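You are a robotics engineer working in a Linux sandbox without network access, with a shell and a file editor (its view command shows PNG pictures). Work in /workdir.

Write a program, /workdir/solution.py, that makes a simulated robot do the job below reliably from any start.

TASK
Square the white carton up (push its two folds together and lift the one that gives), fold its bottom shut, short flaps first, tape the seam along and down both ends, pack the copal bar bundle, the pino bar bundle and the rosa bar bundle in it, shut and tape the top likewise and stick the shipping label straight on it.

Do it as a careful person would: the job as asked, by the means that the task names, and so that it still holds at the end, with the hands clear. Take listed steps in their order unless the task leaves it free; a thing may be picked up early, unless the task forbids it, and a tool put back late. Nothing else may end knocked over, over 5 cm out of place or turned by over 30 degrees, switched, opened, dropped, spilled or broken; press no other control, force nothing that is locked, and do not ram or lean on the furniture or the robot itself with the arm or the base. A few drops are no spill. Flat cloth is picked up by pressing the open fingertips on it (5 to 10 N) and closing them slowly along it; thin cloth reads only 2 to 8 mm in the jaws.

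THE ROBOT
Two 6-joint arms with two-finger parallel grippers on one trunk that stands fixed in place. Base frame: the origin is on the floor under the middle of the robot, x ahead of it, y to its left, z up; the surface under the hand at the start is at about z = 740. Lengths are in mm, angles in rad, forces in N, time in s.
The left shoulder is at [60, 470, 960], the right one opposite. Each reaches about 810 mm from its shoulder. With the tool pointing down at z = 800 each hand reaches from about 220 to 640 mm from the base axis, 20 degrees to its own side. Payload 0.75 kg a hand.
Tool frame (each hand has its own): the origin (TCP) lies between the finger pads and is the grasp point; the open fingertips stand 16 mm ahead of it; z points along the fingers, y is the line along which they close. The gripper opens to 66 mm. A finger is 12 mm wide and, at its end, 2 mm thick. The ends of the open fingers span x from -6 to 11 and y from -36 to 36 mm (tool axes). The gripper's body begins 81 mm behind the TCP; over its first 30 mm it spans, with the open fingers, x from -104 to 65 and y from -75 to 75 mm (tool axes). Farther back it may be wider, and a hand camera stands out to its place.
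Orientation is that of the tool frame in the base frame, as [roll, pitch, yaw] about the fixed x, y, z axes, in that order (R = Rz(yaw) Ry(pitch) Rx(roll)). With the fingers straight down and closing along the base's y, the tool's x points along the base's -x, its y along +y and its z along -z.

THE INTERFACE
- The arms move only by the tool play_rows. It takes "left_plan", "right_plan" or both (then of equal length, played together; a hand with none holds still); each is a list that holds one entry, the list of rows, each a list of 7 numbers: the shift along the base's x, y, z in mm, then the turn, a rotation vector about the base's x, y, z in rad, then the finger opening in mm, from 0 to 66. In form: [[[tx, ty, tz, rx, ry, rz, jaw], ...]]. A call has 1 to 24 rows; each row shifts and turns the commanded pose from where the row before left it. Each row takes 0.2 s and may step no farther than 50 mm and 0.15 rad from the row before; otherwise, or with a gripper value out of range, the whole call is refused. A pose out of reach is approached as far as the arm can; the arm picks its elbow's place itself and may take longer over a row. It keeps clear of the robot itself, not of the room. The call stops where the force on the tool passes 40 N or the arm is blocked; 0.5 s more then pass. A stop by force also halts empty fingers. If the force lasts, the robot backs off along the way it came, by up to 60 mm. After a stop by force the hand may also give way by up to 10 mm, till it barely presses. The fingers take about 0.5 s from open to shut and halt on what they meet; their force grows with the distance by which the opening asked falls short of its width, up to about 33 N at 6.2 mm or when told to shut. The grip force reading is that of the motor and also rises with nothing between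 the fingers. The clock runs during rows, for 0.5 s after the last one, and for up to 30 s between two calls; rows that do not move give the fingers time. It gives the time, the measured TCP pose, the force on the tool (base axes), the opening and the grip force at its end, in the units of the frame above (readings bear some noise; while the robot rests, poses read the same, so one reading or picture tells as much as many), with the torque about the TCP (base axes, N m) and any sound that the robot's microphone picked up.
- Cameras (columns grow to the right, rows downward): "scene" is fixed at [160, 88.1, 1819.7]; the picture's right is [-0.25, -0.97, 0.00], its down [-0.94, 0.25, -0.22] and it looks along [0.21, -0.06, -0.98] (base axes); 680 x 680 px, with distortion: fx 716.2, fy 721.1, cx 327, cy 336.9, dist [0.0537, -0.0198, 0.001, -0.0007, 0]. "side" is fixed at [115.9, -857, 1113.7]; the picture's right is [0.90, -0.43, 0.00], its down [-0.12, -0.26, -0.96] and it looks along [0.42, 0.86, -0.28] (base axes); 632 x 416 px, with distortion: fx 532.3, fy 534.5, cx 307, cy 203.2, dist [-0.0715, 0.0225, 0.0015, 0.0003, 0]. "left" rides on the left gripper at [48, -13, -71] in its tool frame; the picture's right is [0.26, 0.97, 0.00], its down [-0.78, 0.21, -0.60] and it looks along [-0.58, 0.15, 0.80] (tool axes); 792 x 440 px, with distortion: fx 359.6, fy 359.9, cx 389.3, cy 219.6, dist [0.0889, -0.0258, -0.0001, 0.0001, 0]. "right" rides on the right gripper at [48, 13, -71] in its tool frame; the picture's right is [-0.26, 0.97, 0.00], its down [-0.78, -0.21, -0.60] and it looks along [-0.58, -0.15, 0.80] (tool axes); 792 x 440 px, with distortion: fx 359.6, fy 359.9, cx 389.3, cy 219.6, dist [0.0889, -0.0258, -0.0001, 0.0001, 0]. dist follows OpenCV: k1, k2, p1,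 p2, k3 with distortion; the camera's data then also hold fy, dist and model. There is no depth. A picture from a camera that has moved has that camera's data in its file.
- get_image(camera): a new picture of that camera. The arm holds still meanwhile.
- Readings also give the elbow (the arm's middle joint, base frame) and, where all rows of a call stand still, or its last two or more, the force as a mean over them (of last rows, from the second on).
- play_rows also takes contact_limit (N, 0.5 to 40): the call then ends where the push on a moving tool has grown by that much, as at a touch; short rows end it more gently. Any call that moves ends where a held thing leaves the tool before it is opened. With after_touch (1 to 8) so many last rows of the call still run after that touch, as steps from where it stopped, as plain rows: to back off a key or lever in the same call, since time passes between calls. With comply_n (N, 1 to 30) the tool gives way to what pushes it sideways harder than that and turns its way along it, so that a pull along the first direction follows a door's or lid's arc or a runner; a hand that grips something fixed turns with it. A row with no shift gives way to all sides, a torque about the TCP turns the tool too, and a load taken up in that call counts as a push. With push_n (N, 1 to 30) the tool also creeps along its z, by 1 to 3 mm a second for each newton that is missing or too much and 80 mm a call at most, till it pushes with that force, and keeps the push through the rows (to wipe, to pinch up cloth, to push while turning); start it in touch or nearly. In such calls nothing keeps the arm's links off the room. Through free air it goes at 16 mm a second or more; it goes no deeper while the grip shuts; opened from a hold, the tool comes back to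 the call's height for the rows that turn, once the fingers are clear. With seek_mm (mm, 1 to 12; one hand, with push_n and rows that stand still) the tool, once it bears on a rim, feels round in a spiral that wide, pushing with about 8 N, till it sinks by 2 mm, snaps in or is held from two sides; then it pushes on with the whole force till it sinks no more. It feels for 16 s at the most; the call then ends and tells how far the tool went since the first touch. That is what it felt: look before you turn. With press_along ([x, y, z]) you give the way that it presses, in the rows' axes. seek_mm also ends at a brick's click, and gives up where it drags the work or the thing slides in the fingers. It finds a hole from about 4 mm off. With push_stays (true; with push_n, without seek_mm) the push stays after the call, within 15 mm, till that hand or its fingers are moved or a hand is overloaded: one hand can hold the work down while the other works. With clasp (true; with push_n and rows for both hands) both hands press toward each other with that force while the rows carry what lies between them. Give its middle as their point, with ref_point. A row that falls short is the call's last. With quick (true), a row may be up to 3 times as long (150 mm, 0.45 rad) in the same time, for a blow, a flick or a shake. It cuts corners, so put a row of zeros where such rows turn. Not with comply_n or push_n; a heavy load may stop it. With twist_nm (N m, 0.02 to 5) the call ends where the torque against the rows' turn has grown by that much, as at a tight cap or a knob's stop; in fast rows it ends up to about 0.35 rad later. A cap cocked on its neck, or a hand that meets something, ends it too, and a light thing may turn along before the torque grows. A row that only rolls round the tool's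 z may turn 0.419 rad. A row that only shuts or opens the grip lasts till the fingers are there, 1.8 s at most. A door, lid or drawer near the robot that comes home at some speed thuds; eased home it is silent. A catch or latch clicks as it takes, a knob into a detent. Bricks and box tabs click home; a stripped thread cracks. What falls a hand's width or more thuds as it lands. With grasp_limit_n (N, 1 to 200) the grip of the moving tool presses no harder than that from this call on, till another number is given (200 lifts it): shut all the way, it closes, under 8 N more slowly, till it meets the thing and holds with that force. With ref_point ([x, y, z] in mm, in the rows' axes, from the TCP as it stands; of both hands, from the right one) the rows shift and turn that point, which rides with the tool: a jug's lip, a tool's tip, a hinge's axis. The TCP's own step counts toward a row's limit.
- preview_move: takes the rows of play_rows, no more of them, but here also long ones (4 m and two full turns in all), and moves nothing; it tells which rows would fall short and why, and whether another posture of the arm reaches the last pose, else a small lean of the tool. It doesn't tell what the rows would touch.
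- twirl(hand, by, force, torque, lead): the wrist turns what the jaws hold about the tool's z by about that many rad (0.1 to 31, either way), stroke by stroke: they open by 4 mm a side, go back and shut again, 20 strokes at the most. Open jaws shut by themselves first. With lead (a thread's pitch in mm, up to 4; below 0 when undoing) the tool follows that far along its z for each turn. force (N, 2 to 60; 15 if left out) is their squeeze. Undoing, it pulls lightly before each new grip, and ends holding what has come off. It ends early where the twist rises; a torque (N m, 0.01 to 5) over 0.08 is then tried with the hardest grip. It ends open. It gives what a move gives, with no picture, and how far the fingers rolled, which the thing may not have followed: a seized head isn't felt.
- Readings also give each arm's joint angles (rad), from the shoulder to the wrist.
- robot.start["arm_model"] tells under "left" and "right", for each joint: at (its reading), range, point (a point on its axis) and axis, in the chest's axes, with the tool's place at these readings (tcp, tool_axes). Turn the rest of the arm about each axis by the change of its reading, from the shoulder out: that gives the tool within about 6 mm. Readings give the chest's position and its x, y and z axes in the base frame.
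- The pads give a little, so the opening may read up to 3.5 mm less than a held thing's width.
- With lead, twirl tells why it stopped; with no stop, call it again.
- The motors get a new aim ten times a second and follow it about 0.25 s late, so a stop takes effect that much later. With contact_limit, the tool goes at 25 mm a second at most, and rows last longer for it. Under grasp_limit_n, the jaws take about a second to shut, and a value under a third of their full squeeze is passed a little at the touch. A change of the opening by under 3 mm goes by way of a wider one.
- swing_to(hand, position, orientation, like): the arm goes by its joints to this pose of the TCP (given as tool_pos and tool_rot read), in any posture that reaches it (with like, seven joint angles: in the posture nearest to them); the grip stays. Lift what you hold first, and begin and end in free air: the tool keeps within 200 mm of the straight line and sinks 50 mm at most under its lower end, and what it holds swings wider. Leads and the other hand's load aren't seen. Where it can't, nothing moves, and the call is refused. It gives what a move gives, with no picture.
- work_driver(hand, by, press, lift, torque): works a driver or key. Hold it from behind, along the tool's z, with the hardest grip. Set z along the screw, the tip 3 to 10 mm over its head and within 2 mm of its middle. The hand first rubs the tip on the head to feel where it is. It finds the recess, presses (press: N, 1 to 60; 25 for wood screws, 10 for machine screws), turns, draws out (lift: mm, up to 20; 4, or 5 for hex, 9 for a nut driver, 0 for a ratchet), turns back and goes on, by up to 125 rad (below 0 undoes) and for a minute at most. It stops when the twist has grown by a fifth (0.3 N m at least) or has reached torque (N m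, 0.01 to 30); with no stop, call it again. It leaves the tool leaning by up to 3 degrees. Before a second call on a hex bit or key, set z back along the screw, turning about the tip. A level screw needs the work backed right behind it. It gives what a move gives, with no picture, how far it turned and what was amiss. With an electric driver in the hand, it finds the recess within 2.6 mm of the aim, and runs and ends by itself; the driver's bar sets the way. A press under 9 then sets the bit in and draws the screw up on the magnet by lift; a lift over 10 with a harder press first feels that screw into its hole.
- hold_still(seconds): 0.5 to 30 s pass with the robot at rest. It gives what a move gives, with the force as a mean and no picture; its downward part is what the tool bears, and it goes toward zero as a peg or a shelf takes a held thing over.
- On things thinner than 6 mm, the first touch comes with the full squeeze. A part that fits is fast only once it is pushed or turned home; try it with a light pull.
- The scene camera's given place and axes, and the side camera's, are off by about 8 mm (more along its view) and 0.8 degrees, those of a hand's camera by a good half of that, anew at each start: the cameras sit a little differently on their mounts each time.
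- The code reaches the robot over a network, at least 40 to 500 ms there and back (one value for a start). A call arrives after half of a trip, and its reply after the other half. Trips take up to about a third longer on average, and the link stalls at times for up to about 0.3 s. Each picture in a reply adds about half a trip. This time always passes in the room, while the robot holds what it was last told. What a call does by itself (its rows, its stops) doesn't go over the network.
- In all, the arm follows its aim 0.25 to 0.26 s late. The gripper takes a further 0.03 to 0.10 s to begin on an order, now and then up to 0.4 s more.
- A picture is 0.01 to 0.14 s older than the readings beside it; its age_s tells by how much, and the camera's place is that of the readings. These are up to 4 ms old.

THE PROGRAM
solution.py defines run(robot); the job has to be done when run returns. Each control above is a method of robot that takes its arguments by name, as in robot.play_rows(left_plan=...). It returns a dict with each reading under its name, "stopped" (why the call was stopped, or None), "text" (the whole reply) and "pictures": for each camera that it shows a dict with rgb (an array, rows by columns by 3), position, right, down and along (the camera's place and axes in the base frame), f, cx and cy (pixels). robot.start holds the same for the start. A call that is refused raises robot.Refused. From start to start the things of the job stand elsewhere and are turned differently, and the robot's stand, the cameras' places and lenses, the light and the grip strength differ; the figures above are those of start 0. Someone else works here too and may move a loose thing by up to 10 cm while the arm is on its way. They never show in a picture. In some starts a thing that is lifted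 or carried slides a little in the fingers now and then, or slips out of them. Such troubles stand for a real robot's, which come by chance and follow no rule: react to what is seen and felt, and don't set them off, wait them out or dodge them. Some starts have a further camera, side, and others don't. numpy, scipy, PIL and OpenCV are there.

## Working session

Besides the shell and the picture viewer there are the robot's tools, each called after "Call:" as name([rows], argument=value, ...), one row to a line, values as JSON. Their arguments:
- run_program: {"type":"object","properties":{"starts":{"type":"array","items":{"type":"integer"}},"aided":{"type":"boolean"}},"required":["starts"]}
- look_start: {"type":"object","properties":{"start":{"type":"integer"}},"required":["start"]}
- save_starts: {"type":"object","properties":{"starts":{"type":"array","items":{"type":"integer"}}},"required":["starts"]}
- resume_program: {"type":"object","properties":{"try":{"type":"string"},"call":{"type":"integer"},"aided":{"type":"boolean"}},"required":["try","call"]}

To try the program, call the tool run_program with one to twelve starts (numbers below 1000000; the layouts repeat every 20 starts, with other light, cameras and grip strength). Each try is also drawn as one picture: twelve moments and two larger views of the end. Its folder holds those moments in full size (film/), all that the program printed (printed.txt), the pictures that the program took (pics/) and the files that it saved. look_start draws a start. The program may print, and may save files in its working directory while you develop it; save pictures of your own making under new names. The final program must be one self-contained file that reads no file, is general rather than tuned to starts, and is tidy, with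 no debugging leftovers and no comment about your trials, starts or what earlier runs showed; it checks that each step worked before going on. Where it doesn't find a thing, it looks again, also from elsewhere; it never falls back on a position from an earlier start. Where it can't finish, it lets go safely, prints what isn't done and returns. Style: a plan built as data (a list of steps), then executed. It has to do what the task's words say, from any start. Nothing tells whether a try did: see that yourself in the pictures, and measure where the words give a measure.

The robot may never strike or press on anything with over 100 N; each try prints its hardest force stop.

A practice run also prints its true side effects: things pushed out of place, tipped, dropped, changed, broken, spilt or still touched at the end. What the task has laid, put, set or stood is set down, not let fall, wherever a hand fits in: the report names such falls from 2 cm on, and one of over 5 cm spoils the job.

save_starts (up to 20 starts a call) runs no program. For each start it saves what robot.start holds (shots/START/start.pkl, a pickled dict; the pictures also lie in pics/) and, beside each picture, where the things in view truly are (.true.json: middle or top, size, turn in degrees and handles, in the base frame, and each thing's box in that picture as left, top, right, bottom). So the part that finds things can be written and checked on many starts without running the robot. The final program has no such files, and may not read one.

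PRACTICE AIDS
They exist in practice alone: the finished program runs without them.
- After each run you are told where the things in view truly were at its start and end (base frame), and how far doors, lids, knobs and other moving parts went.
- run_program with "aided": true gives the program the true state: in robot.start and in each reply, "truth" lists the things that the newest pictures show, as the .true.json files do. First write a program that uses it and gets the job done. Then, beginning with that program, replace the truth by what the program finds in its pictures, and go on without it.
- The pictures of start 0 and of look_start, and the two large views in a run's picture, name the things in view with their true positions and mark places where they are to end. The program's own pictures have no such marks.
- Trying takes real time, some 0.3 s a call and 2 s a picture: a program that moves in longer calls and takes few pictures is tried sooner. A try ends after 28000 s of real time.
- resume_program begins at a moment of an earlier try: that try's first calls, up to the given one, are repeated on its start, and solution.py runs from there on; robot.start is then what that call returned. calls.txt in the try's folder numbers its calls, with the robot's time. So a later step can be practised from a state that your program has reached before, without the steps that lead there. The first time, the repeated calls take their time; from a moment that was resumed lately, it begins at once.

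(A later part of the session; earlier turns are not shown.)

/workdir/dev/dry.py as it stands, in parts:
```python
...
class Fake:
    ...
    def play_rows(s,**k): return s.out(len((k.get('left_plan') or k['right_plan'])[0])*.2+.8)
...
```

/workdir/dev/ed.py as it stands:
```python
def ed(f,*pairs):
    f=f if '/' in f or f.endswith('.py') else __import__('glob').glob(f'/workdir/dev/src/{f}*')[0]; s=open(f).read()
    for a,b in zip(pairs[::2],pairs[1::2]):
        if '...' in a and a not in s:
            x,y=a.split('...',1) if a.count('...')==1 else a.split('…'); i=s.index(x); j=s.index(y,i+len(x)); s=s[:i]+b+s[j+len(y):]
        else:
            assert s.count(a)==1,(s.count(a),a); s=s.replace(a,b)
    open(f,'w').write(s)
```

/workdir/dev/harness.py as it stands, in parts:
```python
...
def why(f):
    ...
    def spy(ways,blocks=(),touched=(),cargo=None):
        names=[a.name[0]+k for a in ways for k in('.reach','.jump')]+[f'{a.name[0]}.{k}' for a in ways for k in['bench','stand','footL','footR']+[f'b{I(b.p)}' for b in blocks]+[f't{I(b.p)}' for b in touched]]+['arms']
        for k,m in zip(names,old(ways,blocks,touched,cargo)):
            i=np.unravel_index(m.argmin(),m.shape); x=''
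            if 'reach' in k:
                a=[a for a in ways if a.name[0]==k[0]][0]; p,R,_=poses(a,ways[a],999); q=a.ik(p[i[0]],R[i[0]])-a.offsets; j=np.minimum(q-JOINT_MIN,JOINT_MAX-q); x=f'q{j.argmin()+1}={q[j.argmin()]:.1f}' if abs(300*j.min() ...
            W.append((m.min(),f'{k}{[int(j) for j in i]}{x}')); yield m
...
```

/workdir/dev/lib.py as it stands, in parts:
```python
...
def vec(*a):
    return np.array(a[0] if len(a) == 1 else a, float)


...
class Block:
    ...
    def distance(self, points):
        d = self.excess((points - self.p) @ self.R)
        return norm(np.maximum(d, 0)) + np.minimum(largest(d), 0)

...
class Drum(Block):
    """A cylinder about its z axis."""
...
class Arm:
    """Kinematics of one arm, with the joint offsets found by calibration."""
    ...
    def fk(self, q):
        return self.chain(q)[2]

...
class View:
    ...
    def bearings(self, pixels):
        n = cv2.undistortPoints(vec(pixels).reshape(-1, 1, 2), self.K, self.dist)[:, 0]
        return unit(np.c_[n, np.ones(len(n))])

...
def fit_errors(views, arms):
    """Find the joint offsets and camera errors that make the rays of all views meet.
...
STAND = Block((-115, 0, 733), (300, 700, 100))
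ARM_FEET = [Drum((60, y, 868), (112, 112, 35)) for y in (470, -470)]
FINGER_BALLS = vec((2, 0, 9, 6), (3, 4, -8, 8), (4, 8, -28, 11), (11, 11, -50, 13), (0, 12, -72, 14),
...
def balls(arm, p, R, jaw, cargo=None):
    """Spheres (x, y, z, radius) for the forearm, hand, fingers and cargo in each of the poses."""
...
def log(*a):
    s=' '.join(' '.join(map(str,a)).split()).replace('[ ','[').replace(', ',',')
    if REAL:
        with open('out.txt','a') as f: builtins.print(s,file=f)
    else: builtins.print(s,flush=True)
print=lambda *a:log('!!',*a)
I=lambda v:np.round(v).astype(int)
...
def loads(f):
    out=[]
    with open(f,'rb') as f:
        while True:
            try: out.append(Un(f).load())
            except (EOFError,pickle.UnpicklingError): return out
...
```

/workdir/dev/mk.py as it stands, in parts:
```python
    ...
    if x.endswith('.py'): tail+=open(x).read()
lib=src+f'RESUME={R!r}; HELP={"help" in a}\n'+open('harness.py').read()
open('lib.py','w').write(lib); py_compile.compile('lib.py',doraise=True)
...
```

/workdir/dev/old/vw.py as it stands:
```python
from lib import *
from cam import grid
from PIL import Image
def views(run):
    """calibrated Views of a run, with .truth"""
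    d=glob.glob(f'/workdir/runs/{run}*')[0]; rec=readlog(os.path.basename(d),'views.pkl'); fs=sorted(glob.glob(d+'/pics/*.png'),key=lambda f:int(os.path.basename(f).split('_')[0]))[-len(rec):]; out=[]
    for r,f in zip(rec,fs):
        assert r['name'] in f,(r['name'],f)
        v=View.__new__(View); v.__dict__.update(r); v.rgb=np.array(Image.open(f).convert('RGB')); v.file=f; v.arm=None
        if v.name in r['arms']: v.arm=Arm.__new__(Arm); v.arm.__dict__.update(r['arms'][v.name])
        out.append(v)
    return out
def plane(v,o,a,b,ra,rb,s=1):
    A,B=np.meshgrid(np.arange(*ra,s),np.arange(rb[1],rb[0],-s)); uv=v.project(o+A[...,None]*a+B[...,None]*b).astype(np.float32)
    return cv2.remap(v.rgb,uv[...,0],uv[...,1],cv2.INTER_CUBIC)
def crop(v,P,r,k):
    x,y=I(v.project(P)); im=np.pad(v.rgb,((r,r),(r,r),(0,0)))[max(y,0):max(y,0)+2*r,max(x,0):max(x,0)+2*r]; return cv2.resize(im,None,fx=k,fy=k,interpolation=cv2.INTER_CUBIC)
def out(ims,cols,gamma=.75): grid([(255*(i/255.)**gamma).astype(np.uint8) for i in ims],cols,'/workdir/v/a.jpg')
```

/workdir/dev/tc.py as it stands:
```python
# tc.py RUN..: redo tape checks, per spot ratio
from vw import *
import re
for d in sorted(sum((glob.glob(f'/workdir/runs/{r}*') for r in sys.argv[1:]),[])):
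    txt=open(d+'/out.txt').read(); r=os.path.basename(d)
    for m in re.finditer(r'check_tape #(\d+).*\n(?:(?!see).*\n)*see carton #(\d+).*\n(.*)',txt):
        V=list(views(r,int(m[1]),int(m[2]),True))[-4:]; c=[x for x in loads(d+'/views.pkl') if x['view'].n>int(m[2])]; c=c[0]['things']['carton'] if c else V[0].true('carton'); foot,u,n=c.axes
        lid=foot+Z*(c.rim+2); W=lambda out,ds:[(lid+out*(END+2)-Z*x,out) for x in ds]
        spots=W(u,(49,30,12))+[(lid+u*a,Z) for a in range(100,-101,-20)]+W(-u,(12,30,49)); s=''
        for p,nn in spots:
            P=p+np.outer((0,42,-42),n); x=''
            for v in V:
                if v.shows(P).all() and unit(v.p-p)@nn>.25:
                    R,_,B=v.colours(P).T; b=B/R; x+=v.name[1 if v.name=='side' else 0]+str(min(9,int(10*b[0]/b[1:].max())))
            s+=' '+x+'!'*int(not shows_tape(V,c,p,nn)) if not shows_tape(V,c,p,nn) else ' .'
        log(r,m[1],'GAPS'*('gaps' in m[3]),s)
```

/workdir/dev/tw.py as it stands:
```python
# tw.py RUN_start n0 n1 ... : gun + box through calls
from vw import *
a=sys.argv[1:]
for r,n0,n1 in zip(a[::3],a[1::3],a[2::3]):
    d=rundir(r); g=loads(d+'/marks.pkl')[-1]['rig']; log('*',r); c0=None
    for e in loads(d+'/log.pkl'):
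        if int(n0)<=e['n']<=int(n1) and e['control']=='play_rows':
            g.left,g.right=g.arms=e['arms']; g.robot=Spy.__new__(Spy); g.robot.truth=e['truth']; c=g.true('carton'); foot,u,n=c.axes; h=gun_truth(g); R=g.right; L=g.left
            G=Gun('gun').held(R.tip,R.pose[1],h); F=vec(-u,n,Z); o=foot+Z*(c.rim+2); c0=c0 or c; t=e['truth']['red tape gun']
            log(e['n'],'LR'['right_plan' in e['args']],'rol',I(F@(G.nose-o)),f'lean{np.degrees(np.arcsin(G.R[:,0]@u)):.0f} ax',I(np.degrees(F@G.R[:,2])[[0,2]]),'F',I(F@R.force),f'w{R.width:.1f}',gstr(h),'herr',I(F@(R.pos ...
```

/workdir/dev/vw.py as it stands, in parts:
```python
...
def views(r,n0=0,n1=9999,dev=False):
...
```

View /workdir/v/a.jpg

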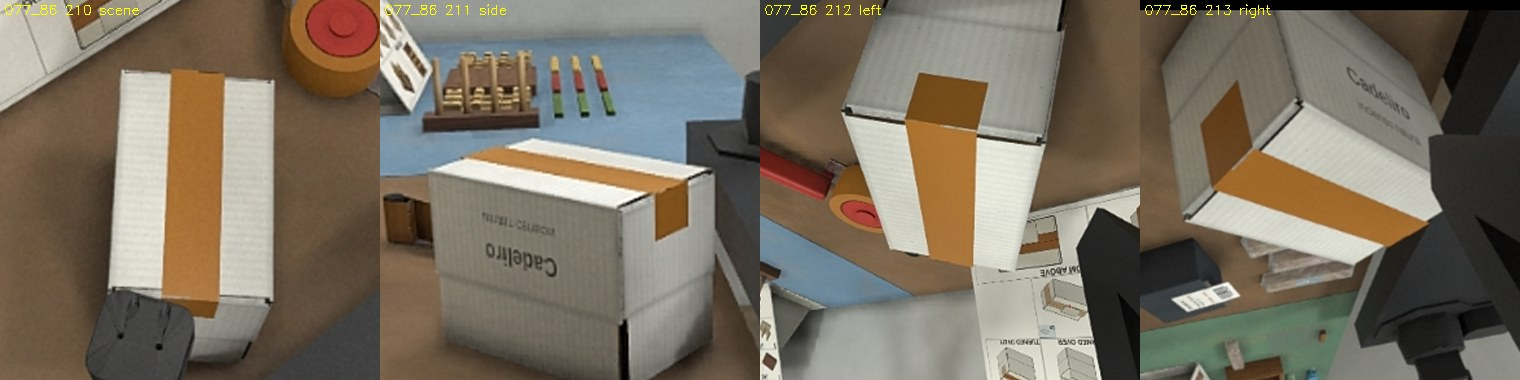

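```bash
cd /workdir/dev; export OMP_NUM_THREADS=1; python3 tc.py 077_start86 077_start89 2>&1 | cut -c1-250; ./vw.py 077_86 213 213 077_86 283 283 n=carton cols=2 s=600; python3 tw.py 077_86 184 196 | cut -c1-220;  python3 tw.py 077_86 254 266 | cut -c1-220
```

```text
077_start86 205 GAPS . . . . . . . . . . . . . . . . i9l9!
077_start86 275 GAPS . . . . . . . . . . . . . . . . i9l9!
077_start89 319 GAPS r9! r9! r9! . . . . . . . . . . . l9! l9! l9!
077_start89 443 i9r5! i9r5! . . . . . s9i7l9r9! s9i8l9r9! s9i9l9r9! s9i9l9r9! s9i9l9r9! s9i9l9r9! s9i9l6r6! . . .
077_start89 670 . . . . . . . . . . . . . . . . .
* 077_86
185 R rol [-135 -2 -49] lean-53 ax [0 0] F [5 -3 -5] w21.7 [41 0 -17]/53.3/-1.1/t-0 herr [4 -1 1] [0 0 0] box [0 0] 0 o89 L [36 -3 3] [-5 -2 10]
186 R rol [-122 2 -36] lean-61 ax [0 -1] F [2 -3 -4] w23.2 [40 0 -17]/53.2/-7.2/t-0 herr [3 0 2] [-1 -1 0] box [1 0] 0 o89 L [36 -2 3] [-1 2 11] ~~
187 R rol [-89 5 11] lean-16 ax [2 0] F [-3 4 3] w22.0 [39 -1 -15]/54.1/0.2/t1 herr [-52 0 -4] [0 4 -1] box [1 0] -0 o89 L [36 -2 3] [-3 -1 9] ~
188 R rol [-40 7 12] lean-14 ax [3 0] F [-2 3 4] w22.0 [39 -1 -15]/54.5/0.8/t3 herr [4 0 0] [0 1 -1] box [1 0] -0 o89 L [36 -2 3] [-2 0 10] ~
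189 L rol [-40 7 12] lean-14 ax [3 0] F [-2 3 3] w22.0 [39 -1 -14]/54.5/0.8/t3 herr [5 0 0] [0 1 -1] box [1 0] 0 o89 L [36 -7 33] [0 1 -2]
190 L rol [-39 1 12] lean-14 ax [-1 -1] F [-1 3 2] w22.0 [39 1 -16]/54.2/0.9/t-1 herr [5 0 0] [0 1 0] box [1 0] -0 o89 L [17 52 5] [-2 -1 15]
191 R rol [124 -3 8] lean46 ax [0 0] F [-3 -3 -6] w21.7 [40 -2 -14]/52.8/0.1/t0 herr [-43 -2 103] [0 22 0] box [1 0] 0 o89 L [16 52 5] [-1 -1 19] ~~~
192 R rol [120 -1 -32] lean63 ax [1 0] F [6 5 -5] w22.4 [39 -2 -13]/52.7/3.3/t-1 herr [-1 2 17] [-1 1 -1] box [1 0] 0 o89 L [16 52 5] [-1 0 18]
193 R rol [120 0 -51] lean63 ax [1 0] F [3 -1 -1] w22.8 [40 -2 -14]/52.8/3.9/t-1 herr [-3 3 0] [0 1 -1] box [1 0] -0 o89 L [16 52 5] [-1 1 19] ~
194 R rol [131 2 -44] lean19 ax [-2 -1] F [4 3 -2] w22.8 [39 -1 -14]/54.3/4.5/t-2 herr [1 -2 3] [0 0 -1] box [1 0] -0 o89 L [16 52 5] [1 -1 18]
195 R rol [192 5 56] lean1 ax [-1 -2] F [-1 -2 -6] w22.4 [39 -1 -14]/55.4/3.3/t-1 herr [3 -1 1] [0 0 0] box [1 0] 0 o89 L [16 52 5] [-1 0 17] S
196 L rol [190 8 56] lean2 ax [0 -2] F [0 -2 -5] w22.4 [39 -2 -13]/55.4/2.8/t1 herr [3 0 1] [0 0 0] box [1 0] -0 o89 L [82 125 98] [-5 0 0]
* 077_86
255 R rol [-139 2 -47] lean-53 ax [1 0] F [5 -3 -4] w21.7 [39 0 -18]/55.1/-1.1/t0 herr [0 0 1] [0 0 0] box [0 0] 0 o89 L [36 -7 3] [-4 -3 12]
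256 R rol [-122 -1 -36] lean-61 ax [-1 -3] F [-1 -3 -4] w23.6 [38 0 -18]/54.2/-7.7/t-2 herr [4 2 4] [-1 -1 1] box [0 0] 0 o89 L [36 -7 3] [-1 -1 13] ~~
257 R rol [-85 -5 12] lean-17 ax [-1 0] F [-3 3 4] w22.0 [37 1 -18]/54.5/0.7/t-2 herr [-53 -1 -6] [1 4 -1] box [0 1] 0 o89 L [36 -7 3] [-4 -2 11] ~~
258 R rol [-35 1 12] lean-15 ax [0 0] F [-3 3 4] w22.0 [37 0 -17]/55.1/1.5/t-1 herr [6 2 -2] [1 1 0] box [1 1] 0 o89 L [36 -7 3] [-3 -2 11] ~
259 L rol [-36 3 12] lean-15 ax [2 0] F [-2 3 3] w22.0 [38 -1 -16]/55.7/1.1/t1 herr [6 2 -3] [1 1 0] box [1 1] -0 o89 L [32 -6 37] [-1 0 -2]
260 L rol [-35 3 12] lean-15 ax [2 0] F [-1 2 0] w22.0 [38 0 -17]/55.7/1.3/t1 herr [7 2 -2] [1 1 0] box [1 1] 0 o89 L [17 51 5] [-3 0 21]
261 R rol [129 -4 3] lean46 ax [0 0] F [-3 -4 -6] w21.7 [38 -2 -15]/54.2/0.0/t-0 herr [-40 -2 99] [0 21 0] box [1 1] 0 o89 L [17 51 4] [-2 0 20] ~~~
262 R rol [120 0 -33] lean63 ax [1 0] F [8 4 -4] w22.4 [38 -2 -15]/54.2/3.0/t-1 herr [-4 4 16] [-1 1 -1] box [1 1] 0 o89 L [18 51 4] [-1 1 19]
263 R rol [120 -2 -53] lean62 ax [1 0] F [4 -1 -2] w22.8 [38 -2 -15]/54.2/4.6/t-1 herr [-6 4 0] [-1 1 -2] box [1 1] 0 o89 L [18 51 4] [-2 0 19]
264 R rol [136 1 -47] lean17 ax [1 -1] F [6 3 -1] w22.8 [31 -1 -16]/54.0/5.0/t-0 herr [0 0 6] [-1 1 -1] box [1 1] 0 o89 L [18 51 4] [0 0 19] S
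265 R rol [195 1 52] lean1 ax [0 -1] F [-2 -3 -7] w22.4 [31 -1 -15]/55.3/3.4/t-0 herr [2 -1 2] [0 0 0] box [1 1] 0 o89 L [18 51 5] [-1 -2 19]
266 L rol [195 1 52] lean1 ax [0 -1] F [-1 -2 -7] w22.4 [31 -1 -15]/55.1/3.4/t-0 herr [2 -1 2] [0 0 0] box [1 1] -0 o89 L [82 125 96] [-5 0 0]
```

View /workdir/v/a.jpg

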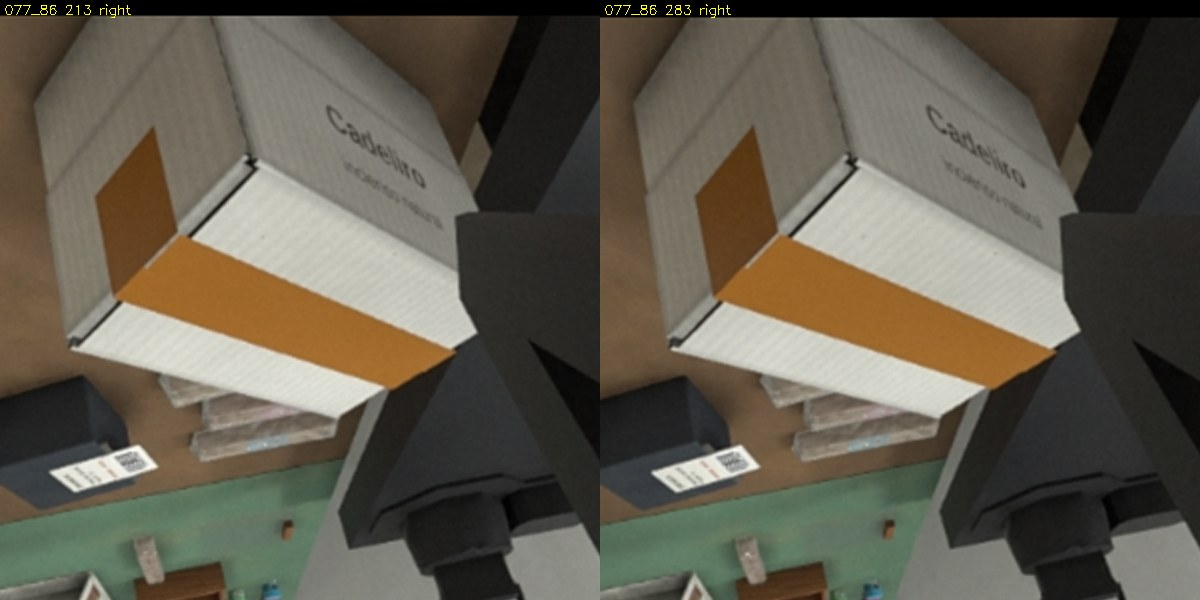

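```bash
cd /workdir/dev; grep -v "heard" /workdir/runs/077_start86/out.txt | cut -c1-260 | sed -n '71,100p'; sed -n '/^@Motion("look/,$p' src/45_sight.py
```

```text
#341 play_rows | l [250 36 1060] F[-2 1 0] w64 | r [246 -357 770] F[1 0 2] w50
#0 right hand out of reach,approached as far as the arm can row 5 (row 5: the arm would meet the robot's body; short by 6.0 mm and 0.0 rad)
!! Could not have the tape gun ready for the bottom: a move was cut short (out of reach).
see carton #353 [336 -146 -40] k-90 z114 o89 f[90 90 88 90] s[7,8,7] moved[0 0 0] err[0 -2 0 0 0 0 -2 -2 0]
=8 return_gun #353 752s
#355 play_rows | l [252 37 1058] F[0 2 0] w64 | r [63 -491 1012] F[0 -3 2] w66
#0 right hand out of reach,approached as far as the arm can row 6 (row 6: the arm would meet the robot's body; short by 4.0 mm and 0.017 rad)
LOST gun #355 [] (array([247,-352,767]),13,176)
!! Could not have the tape gun ready for the bottom: a move was cut short (out of reach).
see carton #366 [336 -147 -40] k-90 z114 o89 f[90 90 88 90] s[7,7,7] moved[0 0 0] err[0 -2 0 0 0 0 -2 -2 0]
=8 return_gun #366 780s
#368 play_rows | l [250 39 1063] F[-1 2 -1] w64 | r [61 -488 1012] F[0 -1 2] w66
#0 right hand out of reach,approached as far as the arm can row 7 (row 7: the arm would meet the robot's body; short by 6.0 mm and 0.017 rad)
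LOST gun #368 [] (array([247,-352,767]),13,176)
!! Could not have the tape gun ready for the bottom: a move was cut short (out of reach).
see carton #379 [336 -147 -40] k-90 z114 o89 f[90 90 88 90] s[7,7,7] moved[0 0 0] err[0 -2 0 0 0 -1 -2 -2 0]
=8 return_gun #379 807s
#381 play_rows | l [252 36 1058] F[-1 2 -1] w64 | r [63 -489 1012] F[-2 -1 0] w66
#0 right hand out of reach,approached as far as the arm can row 7 (row 7: the arm would meet the robot's body; short by 5.0 mm and 0.017 rad)
LOST gun #381 [] (array([247,-352,767]),13,176)
!! Could not have the tape gun ready for the bottom: a move was cut short (out of reach).
see carton #392 [336 -147 -40] k-90 z114 o89 f[90 90 88 90] s[8] moved[0 0 0] err[0 -2 0 0 0 -1 -2 -2 0]
!! Not done: have the tape gun ready for the bottom; place the carton to shut its bottom; fold the short bottom flaps; fold the long bottom flaps; take the tape gun for the bottom; tape the bottom; lay the tape gun back after the bottom; check the tape on the 
END [336 -144 -41] k-90 z114 o89 f[90 92 90 90] low [1 0 0 0] copal[-322 320 0]/42/0 pino[-200 214 0]/49/0 rosa[-281 250 0]/41/0 label[-102 344 75]/53/0
END #392 835s real 1600 cpu 80
@Motion("look at the bench", (210, 270, 150, 340, 430, 550, 60, -100), (1070, 1020), (0, -40, 40, -90))
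def viewing(rig, arm, target, swivel, distance, height, roll):
    p = vec(*(target - level(swivel * arm.side) @ arm.toward(target) * distance)[:2], height)
    yield {arm: [Way(p, gaze(arm, p, target, roll), 66, hop=True)]}


def gaze(arm, p, target, roll):
    """The tool rotation at p that shows the target in the hand's camera, beside the fingers."""
    R = frame(target - p, -Z) @ turn(Z, roll * arm.side)
    return R @ frame(vec(-0.35, 0.09 * arm.side, 0.93), X).T


def overview(rig, target, swivel=0, free=None):
    """Pictures of a place from the fixed cameras and from the free hands, which go to see it."""
    arms = free or rig.arms
    rig.go({arm: viewing.plan(rig, arm, target, swivel)[0][arm] for arm in arms})
    return rig.glance(*arms)


def locate(rig, name, views=None, free=None):
    """Find the named thing in these views, or else in new ones from here and there; give the views."""
    def looks():
        if views:
            yield views, 120
        gathered = []
        for shift, swivel, within in (0, 0, 160), (-120, -30, 2000), (80, 25, 2000):
            gathered += overview(rig, thing.foot + vec(shift, 0, min(thing.p[2] - TABLE, 115)), swivel, free)
            yield gathered, within

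    thing, others = rig.things[name], rig.blocks(name)
    for some, within in looks():
        for state in dict.fromkeys((thing, rig.last_seen.get(name, thing))):
            searches = [sightings(guise, some, others, within) for guise in state.guises()]
            guesses = itertools.chain([state], itertools.chain.from_iterable(zip(*searches)))
            found = recognise(guesses, some, others, len(searches))
            if found:
                rig.last_seen[name] = rig.note(found)
                return some
    raise Trouble(f"the {name} is not to be seen")


def grip_on(rig, arm, name, grip, spread, views):
    """How the hand truly holds the named thing, which it should have in that grip; None if that is not seen."""
    thing, others = rig.things[name].held(arm.tip, arm.pose[1], grip), rig.blocks(name)
    thing = fit(thing, views, others, spread, thing.R)
    return thing.grip(arm.tip, arm.pose[1]) if support(thing, views, others) > 0.33 else None
```

```bash
cd /workdir/dev; export OMP_NUM_THREADS=1; cat > t4.py <<'E'
from vw import *
import re
# all "robot's body" shortfalls: where was the hand
for d in sorted(glob.glob('/workdir/runs/0[67]*')):
    if not os.path.exists(d+'/out.txt'): continue
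    txt=open(d+'/out.txt').read()
    ns=[int(m[1]) for m in re.finditer(r"^#(\d+) play_rows.*\n#0 (\w+) hand out of reach.*robot's body",txt,re.M)]
    hs=[m[2] for m in re.finditer(r"^#(\d+) play_rows.*\n#0 (\w+) hand out of reach.*robot's body",txt,re.M)]
    if not ns: continue
    try: L={e['n']:e for e in loads(d+'/log.pkl')}
    except Exception as e: print(d,e); continue
    for n,h in zip(ns,hs):
        e=L[n]; a=[a for a in e['arms'] if a.name==h][0]; p,R=a.fk(a.read); B=balls(a,p[None],R[None],[a.width])[0]
        col=np.hypot(B[:,0]-60,B[:,1]-a.shoulder[1])-B[:,3]; st=STAND.distance(B[:,:3])-B[:,3]; k=7+col[7:].argmin()
        log(d[-11:],n,h,'q',np.round(a.read,2).tolist(),'tcp',I(p),'z',np.round(R[:,2],2).tolist(),'x',np.round(R[:,0],2).tolist(),'stand',round(st.min()),I(B[st.argmin()]),'col',round(col[k]),I(B[k]))
E
python3 t4.py; ./vw.py 077_86 336 339 n=gun cols=4 r=330 s=380
```

```text
070_start50 403 right q [0.77,-0.36,2.78,0.98,0.26,1.93] tcp [212 -262 873] z [0.23,0.53,-0.82] x [0.4,0.72,0.57] stand 39 [204 -269 876 8] col 107 [153 -379 913 24]
070_start50 428 right q [0.8,-0.36,2.78,0.95,0.24,2.0] tcp [211 -260 873] z [0.24,0.52,-0.82] x [0.42,0.71,0.57] stand 38 [203 -268 876 8] col 106 [150 -376 913 24]
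070_start50 452 right q [0.81,-0.34,2.78,0.98,0.21,1.99] tcp [213 -258 870] z [0.25,0.52,-0.82] x [0.43,0.7,0.57] stand 36 [204 -265 873 8] col 108 [150 -373 911 24]
070_start56 269 right q [2.15,-0.89,2.48,0.02,1.84,-2.05] tcp [32 -432 998] z [0.14,-0.25,-0.96] x [0.5,0.85,-0.14] stand 142 [6 -417 981 6] col 1 [49 -462 1061 13]
070_start56 307 right q [2.19,-0.89,2.47,0.01,1.85,-2.06] tcp [31 -433 1000] z [0.16,-0.24,-0.96] x [0.45,0.88,-0.14] stand 144 [4 -420 983 6] col 0 [50 -462 1062 13]
070_start56 345 right q [2.16,-0.89,2.48,0.01,1.84,-2.01] tcp [31 -431 998] z [0.14,-0.24,-0.96] x [0.53,0.84,-0.13] stand 142 [6 -415 981 6] col 2 [47 -463 1061 13]
070_start61 363 right q [0.8,-0.41,2.79,0.87,0.28,1.95] tcp [204 -262 879] z [0.22,0.53,-0.82] x [0.29,0.77,0.57] stand 39 [206 -256 873 6] col 105 [156 -384 919 24]
070_start61 388 right q [0.81,-0.38,2.78,0.92,0.26,1.91] tcp [205 -258 876] z [0.22,0.53,-0.82] x [0.29,0.77,0.57] stand 37 [208 -252 870 6] col 109 [157 -380 916 24]
070_start61 413 right q [0.81,-0.37,2.78,0.95,0.25,1.88] tcp [207 -258 874] z [0.23,0.53,-0.82] x [0.3,0.76,0.57] stand 37 [210 -252 868 6] col 109 [158 -379 914 24]
071_start50 435 right q [0.53,-0.43,2.79,0.97,0.43,1.77] tcp [229 -292 883] z [0.24,0.54,-0.81] x [0.4,0.7,0.59] stand 56 [221 -299 886 8] col 101 [170 -409 921 24]
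071_start50 460 right q [0.56,-0.42,2.79,0.97,0.4,1.79] tcp [229 -288 882] z [0.24,0.53,-0.81] x [0.4,0.7,0.59] stand 54 [220 -295 884 8] col 102 [168 -405 920 24]
071_start50 485 right q [0.61,-0.44,2.79,0.9,0.38,1.92] tcp [225 -286 883] z [0.25,0.52,-0.81] x [0.42,0.7,0.58] stand 54 [217 -293 886 8] col 100 [163 -401 923 24]
071_start59 420 right q [0.6,-0.39,2.78,0.88,0.41,1.8] tcp [219 -286 870] z [0.19,0.51,-0.84] x [0.33,0.77,0.54] stand 40 [212 -294 873 8] col 104 [171 -406 915 24]
071_start59 445 right q [0.63,-0.4,2.77,0.85,0.4,1.86] tcp [218 -283 871] z [0.2,0.5,-0.84] x [0.33,0.77,0.54] stand 40 [210 -291 874 8] col 104 [168 -402 916 24]
071_start59 470 right q [0.66,-0.4,2.78,0.85,0.38,1.89] tcp [215 -280 871] z [0.2,0.51,-0.84] x [0.33,0.77,0.54] stand 39 [208 -288 874 8] col 103 [166 -399 916 24]
075_start43 94 right q [0.51,0.01,2.64,-0.56,0.8,-0.64] tcp [239 -458 815] z [0.0,-0.44,-0.9] x [0.03,-0.9,0.44] stand 10 [202 -413 849 13] col 115 [179 -418 902 15]
077_start86 341 right q [0.52,0.08,2.6,0.02,0.47,-2.86] tcp [247 -360 786] z [-0.01,0.01,-1.0] x [0.98,0.22,-0.01] stand 16 [214 -331 837 13] col 115 [166 -379 895 24]
077_start86 355 right q [-1.79,-1.03,2.41,0.05,1.99,-2.39] tcp [65 -494 1027] z [0.1,0.21,-0.97] x [-0.81,-0.56,-0.2] stand 175 [83 -520 1014 6] col -2 [57 -483 1128 15]
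077_start86 368 right q [-1.87,-1.03,2.41,0.05,2.0,-2.46] tcp [63 -492 1028] z [0.11,0.21,-0.97] x [-0.81,-0.55,-0.22] stand 176 [81 -518 1015 6] col -2 [54 -481 1128 15]
077_start86 381 right q [-1.82,-1.03,2.41,0.06,2.0,-2.41] tcp [65 -493 1028] z [0.11,0.21,-0.97] x [-0.81,-0.55,-0.21] stand 176 [83 -519 1015 6] col -2 [56 -482 1128 15]
```

View /workdir/v/a.jpg

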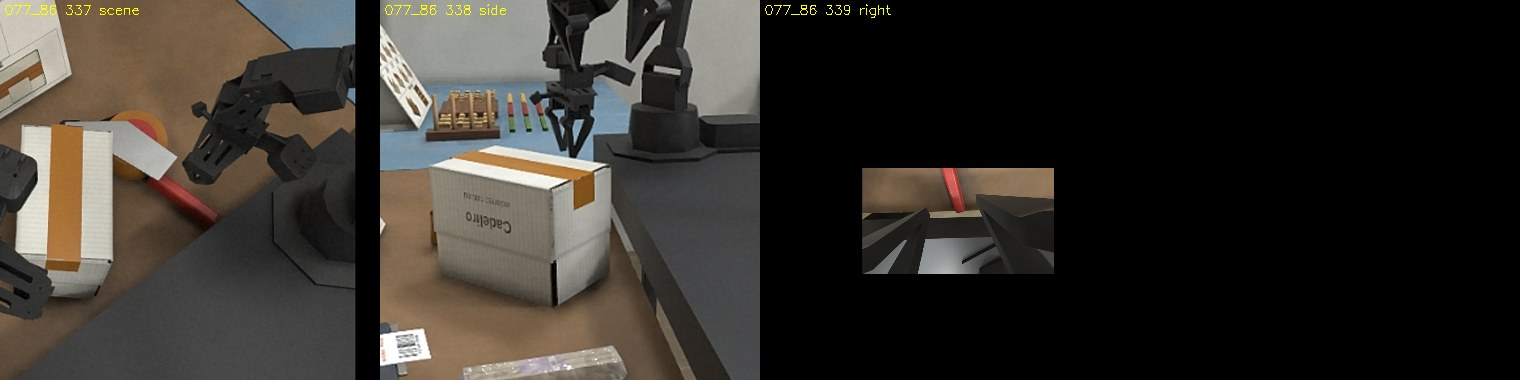

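```bash
cd /workdir/dev; export OMP_NUM_THREADS=1; cat > t5.py <<'E'
from vw import *
import resource
r=sys.argv[1]
V=list(views(r,0,32)); arms=[Arm('left',1),Arm('right',-1)]
for v in V:
    if v.arm: v.arm=[a for a in arms if a.name==v.name][0]
print=builtins.print
print('before',resource.getrusage(0).ru_maxrss//1024,len(V)); t=time.time()
e,m=fit_errors(V,arms); print('after',resource.getrusage(0).ru_maxrss//1024,'%.1fs'%(time.time()-t),round(m,5),[I(a.offsets*1000) for a in arms],{k:I(x*[1,1,1,1000,1000,1000]) for k,x in e.items()})
E
python3 t5.py 077_80; python3 t5.py 077_86
python3 - <<'E'
from ed import ed
ed('20','''    grey = cv2.cvtColor(view.rgb, cv2.COLOR_RGB2GRAY)...looks.sum(1, keepdims=True))
''','''    """Bearings and descriptors of the strongest features; they are sought tile by tile, to save memory."""
    grey = cv2.cvtColor(view.rgb, cv2.COLOR_RGB2GRAY)
    grey = cv2.resize(grey, None, fx=2, fy=2, interpolation=cv2.INTER_CUBIC)
    sift, found, tile, rim = cv2.SIFT_create(contrastThreshold=0.015), [], 576, 64
    for row, column in itertools.product(*(range(0, size, tile) for size in grey.shape)):
        top, left = max(row - rim, 0), max(column - rim, 0)
        keys, looks = sift.detectAndCompute(grey[top:row + tile + rim, left:column + tile + rim], None)
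        for i, key in enumerate(keys):
            x, y = key.pt[0] + left, key.pt[1] + top
            if 0 <= x - column < tile and 0 <= y - row < tile:
                found.append((key.response, (x, y), looks[i]))
    if len(found) < 20:
        return None
    _, pixels, looks = zip(*sorted(found, key=lambda feature: -feature[0])[:1500])
    looks = np.array(looks)
    return view.bearings(vec(pixels) / 2 - 0.375), np.sqrt(looks / looks.sum(1, keepdims=True))
''')
ed('35','ARM_FEET = [Drum((60, y, 868), (112, 112, 35)) for y in (470, -470)]',
'''ARM_FEET = [Drum((60, y, 833), (radius, radius, height)) for y in (470, -470)
            for radius, height in ((120, 67), (80, 187))]''')
ed('harness.py',"'footL','footR'","'footL','colL','footR','colR'")
E
./mk.py; python3 t5.py 077_80; python3 t5.py 077_86
```

```text
before 114 14
after 541 4.7s 0.00049 [array([-26,   0,  -4,  60,  -7,  15]), array([-18,   5, -10,  41,  -9,  14])] {'left': array([ 2, -2,  0,  1,  0,  0]), 'right': array([ 2,  1, -3,  1, -8,  0]), 'scene': array([ 3, -4, -8,  1, -3, 11]), 'side': array([ 3,  5,  0, 17,  9,  8])}
before 124 14
after 547 6.0s 0.00058 [array([-15,   7,  -4,  21,  22, -50]), array([ 19,  -1,  -1, -21,  -3,  -1])] {'left': array([ 1,  5,  1, -4, -6,  0]), 'right': array([-7,  3,  6, -9, -4, -1]), 'scene': array([-5,  1, 10, -3,  2,  8]), 'side': array([-8, 11,  5, -3, -4, -2])}
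23 11:15
before 114 14
after 247 5.3s 0.0005 [array([-26,   0,  -4,  60,  -7,  15]), array([-18,   4, -10,  41,  -9,  13])] {'left': array([ 2, -2,  0,  1,  0,  0]), 'right': array([ 2,  1, -3,  1, -8,  0]), 'scene': array([ 2, -4, -8,  1, -4, 11]), 'side': array([ 3,  5,  0, 17,  9,  8])}
before 124 14
after 248 6.7s 0.00059 [array([-15,   7,  -4,  21,  22, -49]), array([ 19,   0,  -1, -21,  -3,  -2])] {'left': array([ 1,  5,  2, -4, -6,  0]), 'right': array([-7,  3,  6, -9, -4, -1]), 'scene': array([-6,  0,  9, -3,  2,  9]), 'side': array([-8, 11,  5, -4, -5, -1])}
```

```bash
cd /workdir/dev; cat dry.py; cat mc.py; sed -n '/^class Gun/,/^class Feeder/p' src/40_things.py
```

```text
# dry.py [layouts]: kinematic dry run of the whole plan
import lib; from lib import *
import sys
class Fake:
    class Refused(Exception): pass
    def __init__(s,g): s.g=g; s.start={}; s.t=0
    def out(s,t):
        s.t+=t; r=dict(time=s.t,stopped=None)
        for a in s.g.arms:
            p,R=a.fk(a.ik(*a.goal)-a.offsets); fs=[f.name for f in traceback.extract_stack()]; w=33 if 'move_bundle' in fs else 21 if a.side<0 and ('take_gun' in fs or a.carried[0]) else 0
            r.update({a.name+'_tool_pos':p-s.g.origin,a.name+'_tool_rot':Rotation.from_matrix(R).as_euler('xyz'),a.name+'_gripper_width':max(a.jaw,w),a.name+'_wrist_force':[0,0,0],'heard':'rip'})
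        return r
    def play_rows(s,**k): return s.out(len((k.get('left_plan') or k['right_plan'])[0])*.2+.8)
    def swing_to(s,**k): return s.out(3)
    def hold_still(s,seconds): return s.out(seconds+.3)
DevRig.look=lambda s,c:None; DevRig.true=lambda *a:None
def _loc(g,name,views=None,free=None):
    if not views: overview(g,g.things[name].p,0,free)
lib.band_offset=lambda *a:0; lib.shows_tape=lambda *a:not {'turn_over','stick_label'}&{f.name for f in traceback.extract_stack()}; lib.locate=_loc; lib.grip_on=lambda g,a,n,grip,*r:grip; lib.evidence=lambda v,p,*a:np.ones(p.shape[:-1])
def rig_of(s):
    g=loads(f'/workdir/dev/surveys/{s}.pkl')[0]; g.robot=Spy(Fake(g)); return g
def f(s,upto=99):
    g=rig_of(s); O=[]; t0=time.time()
    for i,st in enumerate(PLAN[:upto]):
        if i<2: continue
        lib.log=lambda *a:O.append(f'{i}:'+' '.join(map(str,a)).strip().replace('choose ',''))
        try: st.action(g,*st.arguments)
        except Trouble as e: O.append(f'{i} TROUBLE {e}'); break
    log(f'*{s} sim{g.robot.time:.0f} cpu{time.time()-t0:.0f}',' | '.join(O)); return g
if __name__=='__main__':
    from multiprocessing import Pool
    def h(s): f(s,int(os.environ.get('UPTO',99)))
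    Pool(2).map(h,[int(a) for a in sys.argv[1:]] or range(20,40),1)
from dry import *
from multiprocessing import Pool
SETS=dict(old=((0,25,-25,45,-45),(1,-1),(10,30,-10),(0.6,0.1,1)),new=((0,25,-25,45,-45),(1,-1),(10,30,22,-10),(0.6,0.1,1,-0.6)))
def h(s):
    g=rig_of(s); rng=np.random.default_rng(s); c=changed(g.carton,opened=90).rolled(0,0,180,-90).placed(*TAPING.usual); g.note(c); gun=g.things['gun']; out=[]
    if gun.home is None: gun.home=gun.place
    while len(out)<12:
        pl=rng.uniform(260,660),rng.uniform(-680,-400),rng.uniform(-180,180); t=changed(gun,side=rng.choice([1,-1])).placed(*pl)
        if clearance(t,g.blocks('gun'))<3: continue
        r=[]
        for k,v in SETS.items():
            gun_righting.options=mixes(*v); r.append(gun_righting.room(g.supposing(t),enough=-4))
        out.append((s,*pl,t.side,*r))
    return out
R=vec(sum(Pool(2).map(h,range(20,40)),[])); log((R[:,5:]>-3).sum(0),len(R)); builtins.print(I(R[R[:,6]<-3]))
class Gun(Thing):
    """The tape gun. Its x runs along the handle to the head, its z along the roll's axle."""

    height = 27
    home = None                                  # its place at first
    hold = vec(44, 0, -16), leaning(X, 51, Z)    # the grip in which it hangs
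    firmness = 1.0                               # how hard it is pressed on, against the usual
    side = 1                                     # -1 if it has fallen on the wrong side
    roller = vec(235, -34, 0)
    parts = (Block((5, 0, 0), (63, 10.5, 16), "red"), Drum((130, 26.5, 0), (53, 53, 26), "tape"),
             Drum((130, 26.5, 28), (37, 37, 2), "red"), Drum(roller, (12, 12, 27), "black slate tape"),
             Block((200, 6.5, 0), (52, 0.3, 24), "tape", level(-62.7)),
             Block((112, 9, -27), (57, 30, 0.7), STEEL))

    @property
    def marks(self):
        if self.side < 0:
            return (Block((-3, 0, 38), (50, 9, 0), "red"), Block((115, -9, 55), (40, 18, 0), STEEL),
                    Block((130, -64, 53), (25, 8, 0), "red tape"))
        return (Block((5, 0, 40), (58, 9, 0), "red"), Drum((130, 26.5, 53), (33, 33, 0), "red"),
                Drum((130, 26.5, 53), (50, 50, 0), "red tape"))

    @property
    def nose(self):
        return self.p + self.R @ self.roller

    @property
    def hangs(self):
        return abs(self.R[2, 2]) < 0.9

    @property
    def homed(self):
        return changed(self, side=1).placed(*self.home)

    @property
    def astray(self):
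        return norm(self.points(1000) - self.homed.points(1000)).mean() > 30

    def guises(self):
        return [changed(self, side=side) for side in (1, -1)]

    def placed(self, x, y, yaw):
        gun = super().placed(x, y, yaw)
        return gun if self.side > 0 else changed(gun, p=gun.p - 5 * Z, R=gun.R @ turn(Y, -4) @ turn(X, 180))


CARD = 3.6
LENGTH, WIDTH, FLAP = 210.0, 130.0, 65.0                  # inner sizes
END, SIDE = LENGTH / 2 + CARD / 2, WIDTH / 2 + CARD / 2   # from the middle to the middle of a wall
LONG_CREASE, SHORT_CREASE = 48.0, 44.0                    # from the middle to the flaps' creases
BOTTOM, TOP = 0, 1
LONG, SHORT = slice(0, 4, 2), slice(1, 4, 2)


@functools.lru_cache(64)
def carton_parts(opened, folds):
    """The four walls, the four bottom flaps and the four top flaps."""
    reach = WIDTH * vec(cos(opened), 0, sin(opened))
    left, right = vec(-LENGTH, 0, -WIDTH) / 2, vec(LENGTH, 0, -WIDTH) / 2
    corners = left, right, right + reach, left + reach, left
    walls, flaps = [], ([], [])
    for i, (a, b) in enumerate(zip(corners, corners[1:])):
        half, along = norm(b - a) / 2, unit(b - a)
        inward, crease = vec(-along[2], 0, along[0]), (LONG_CREASE, SHORT_CREASE)[i % 2]
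        middle = (a + b - inward * CARD) / 2
        walls.append(Block(middle, (half, crease, CARD / 2), PALE, vec(along, Y, inward).T))
        for end, out in enumerate((-Y, Y)):
            c, s = cos(folds[4 * end + i]), sin(folds[4 * end + i])
            axes = vec(along, out * c + inward * s, inward * c - out * s)
            flaps[end].append(Block(middle + out * crease + axes[1] * FLAP / 2,
                                    (half - 3, FLAP / 2, CARD / 2), PALE, axes.T))
    return *walls, *flaps[BOTTOM], *flaps[TOP]


class Carton(Thing):
    """Its x runs along it, y from bottom to top, z from the front wall to the back wall."""

    yaws = range(-150, -9, 3)
    height = WIDTH / 2 + CARD   # its origin is the middle that it has when square
    opened = 2.0                # angle between the front wall and the end walls
    flaps = np.zeros((2, 4))    # folded inward, by end and wall

    @property
    def parts(self):
        return carton_parts(self.opened, tuple(self.flaps.flat))

    def firm_blocks(self):
        return self.folded(LONG, -150).blocks()

    @property
    def marks(self):
        if self.opened < 45:
            return Block((WIDTH / 2, 0, 10), (165, 108, 0), "card"),
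        return Block((0, 0, 45), (END, SIDE if self.stands else 110, 0), PALE + " tape"),

    @property
    def spread(self):
        if self.stands:
            return 10, 10, 1.5, 1, 1, 4, 2, *[1.5 if self.folds.min() > 80 else 6, 1.5] * 2
        return 10, 10, 1, 0, 0, 4, 1 + self.opened / 20

    @property
    def flat(self):
        return self.opened < 7

    @property
    def stands(self):
        return abs(self.R[2, 1]) > 0.7

    @property
    def upper(self):
        return TOP if self.R[2, 1] > 0 else BOTTOM

    @property
    def folds(self):
        return self.flaps[self.upper]

    @property
    def rim(self):
        """Height of the upper long creases over the bench."""
        return 2 * LONG_CREASE + (CARD / 2 if self.upper == TOP else FLAP)

    @property
    def yaw(self):
        """Heading of the long axis, toward the robot's right."""
        return wrap(super().yaw + 70, 180) - 70

    @property
    def foot(self):
        middle = self.p + self.stands * self.R[:, 0] * WIDTH / 2 * cos(self.opened)
        return vec(*middle[:2], TABLE)

    @property
    def axes(self):
        """The foot, the long axis and the level axis across it, which points away from the robot."""
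        return self.foot, heading(self.yaw), heading(self.yaw + 90)

    def wall(self, outward):
        """The number of the wall that faces that way."""
        return int(np.argmax(vec(-Z, X, Z, -X) @ (outward @ self.R)))

    def fold(self, outward):
        """How far the upper flap of that wall is folded in."""
        return self.folds[self.wall(outward)]

    def on_flap(self, outward, angle, radius):
        """A point on the upper flap of that wall, were it folded so far, and the normal of its outer face."""
        wall = self.blocks()[self.wall(outward)]
        hinge = vec(*wall.p[:2], TABLE + self.rim - LONG_CREASE + wall.half[1])
        outward = heading(yaw_of(-wall.R[:, 2]))
        return hinge + radius * (Z * cos(angle) - outward * sin(angle)), outward * cos(angle) + Z * sin(angle)

    def placed(self, x, y, yaw):
        R = level(yaw - self.yaw)
        return changed(self, p=vec(x, y, TABLE) + R @ (self.p - self.foot), R=R @ self.R)

    def rolled(self, x, y, swivel, roll, lift=0):
        """Rolled about its long axis and turned about the upright, with its lowest edge lift over the bench."""
        carton = changed(self, p=vec(x, y, 0), R=level(swivel) @ turn(self.axes[1], roll) @ self.R)
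        return carton.shifted(Z * (TABLE + lift - carton.points(1000)[:, 2].min()))

    def folded(self, which, angle):
        flaps = self.flaps.copy()
        flaps[self.upper, which] = angle
        return changed(self, flaps=flaps)

    def nudged(self, x, axes):
        carton = self.folded(slice(4), self.folds + x[7:11])
        return changed(Thing.nudged(carton, x, axes), opened=self.opened + x[6])
```

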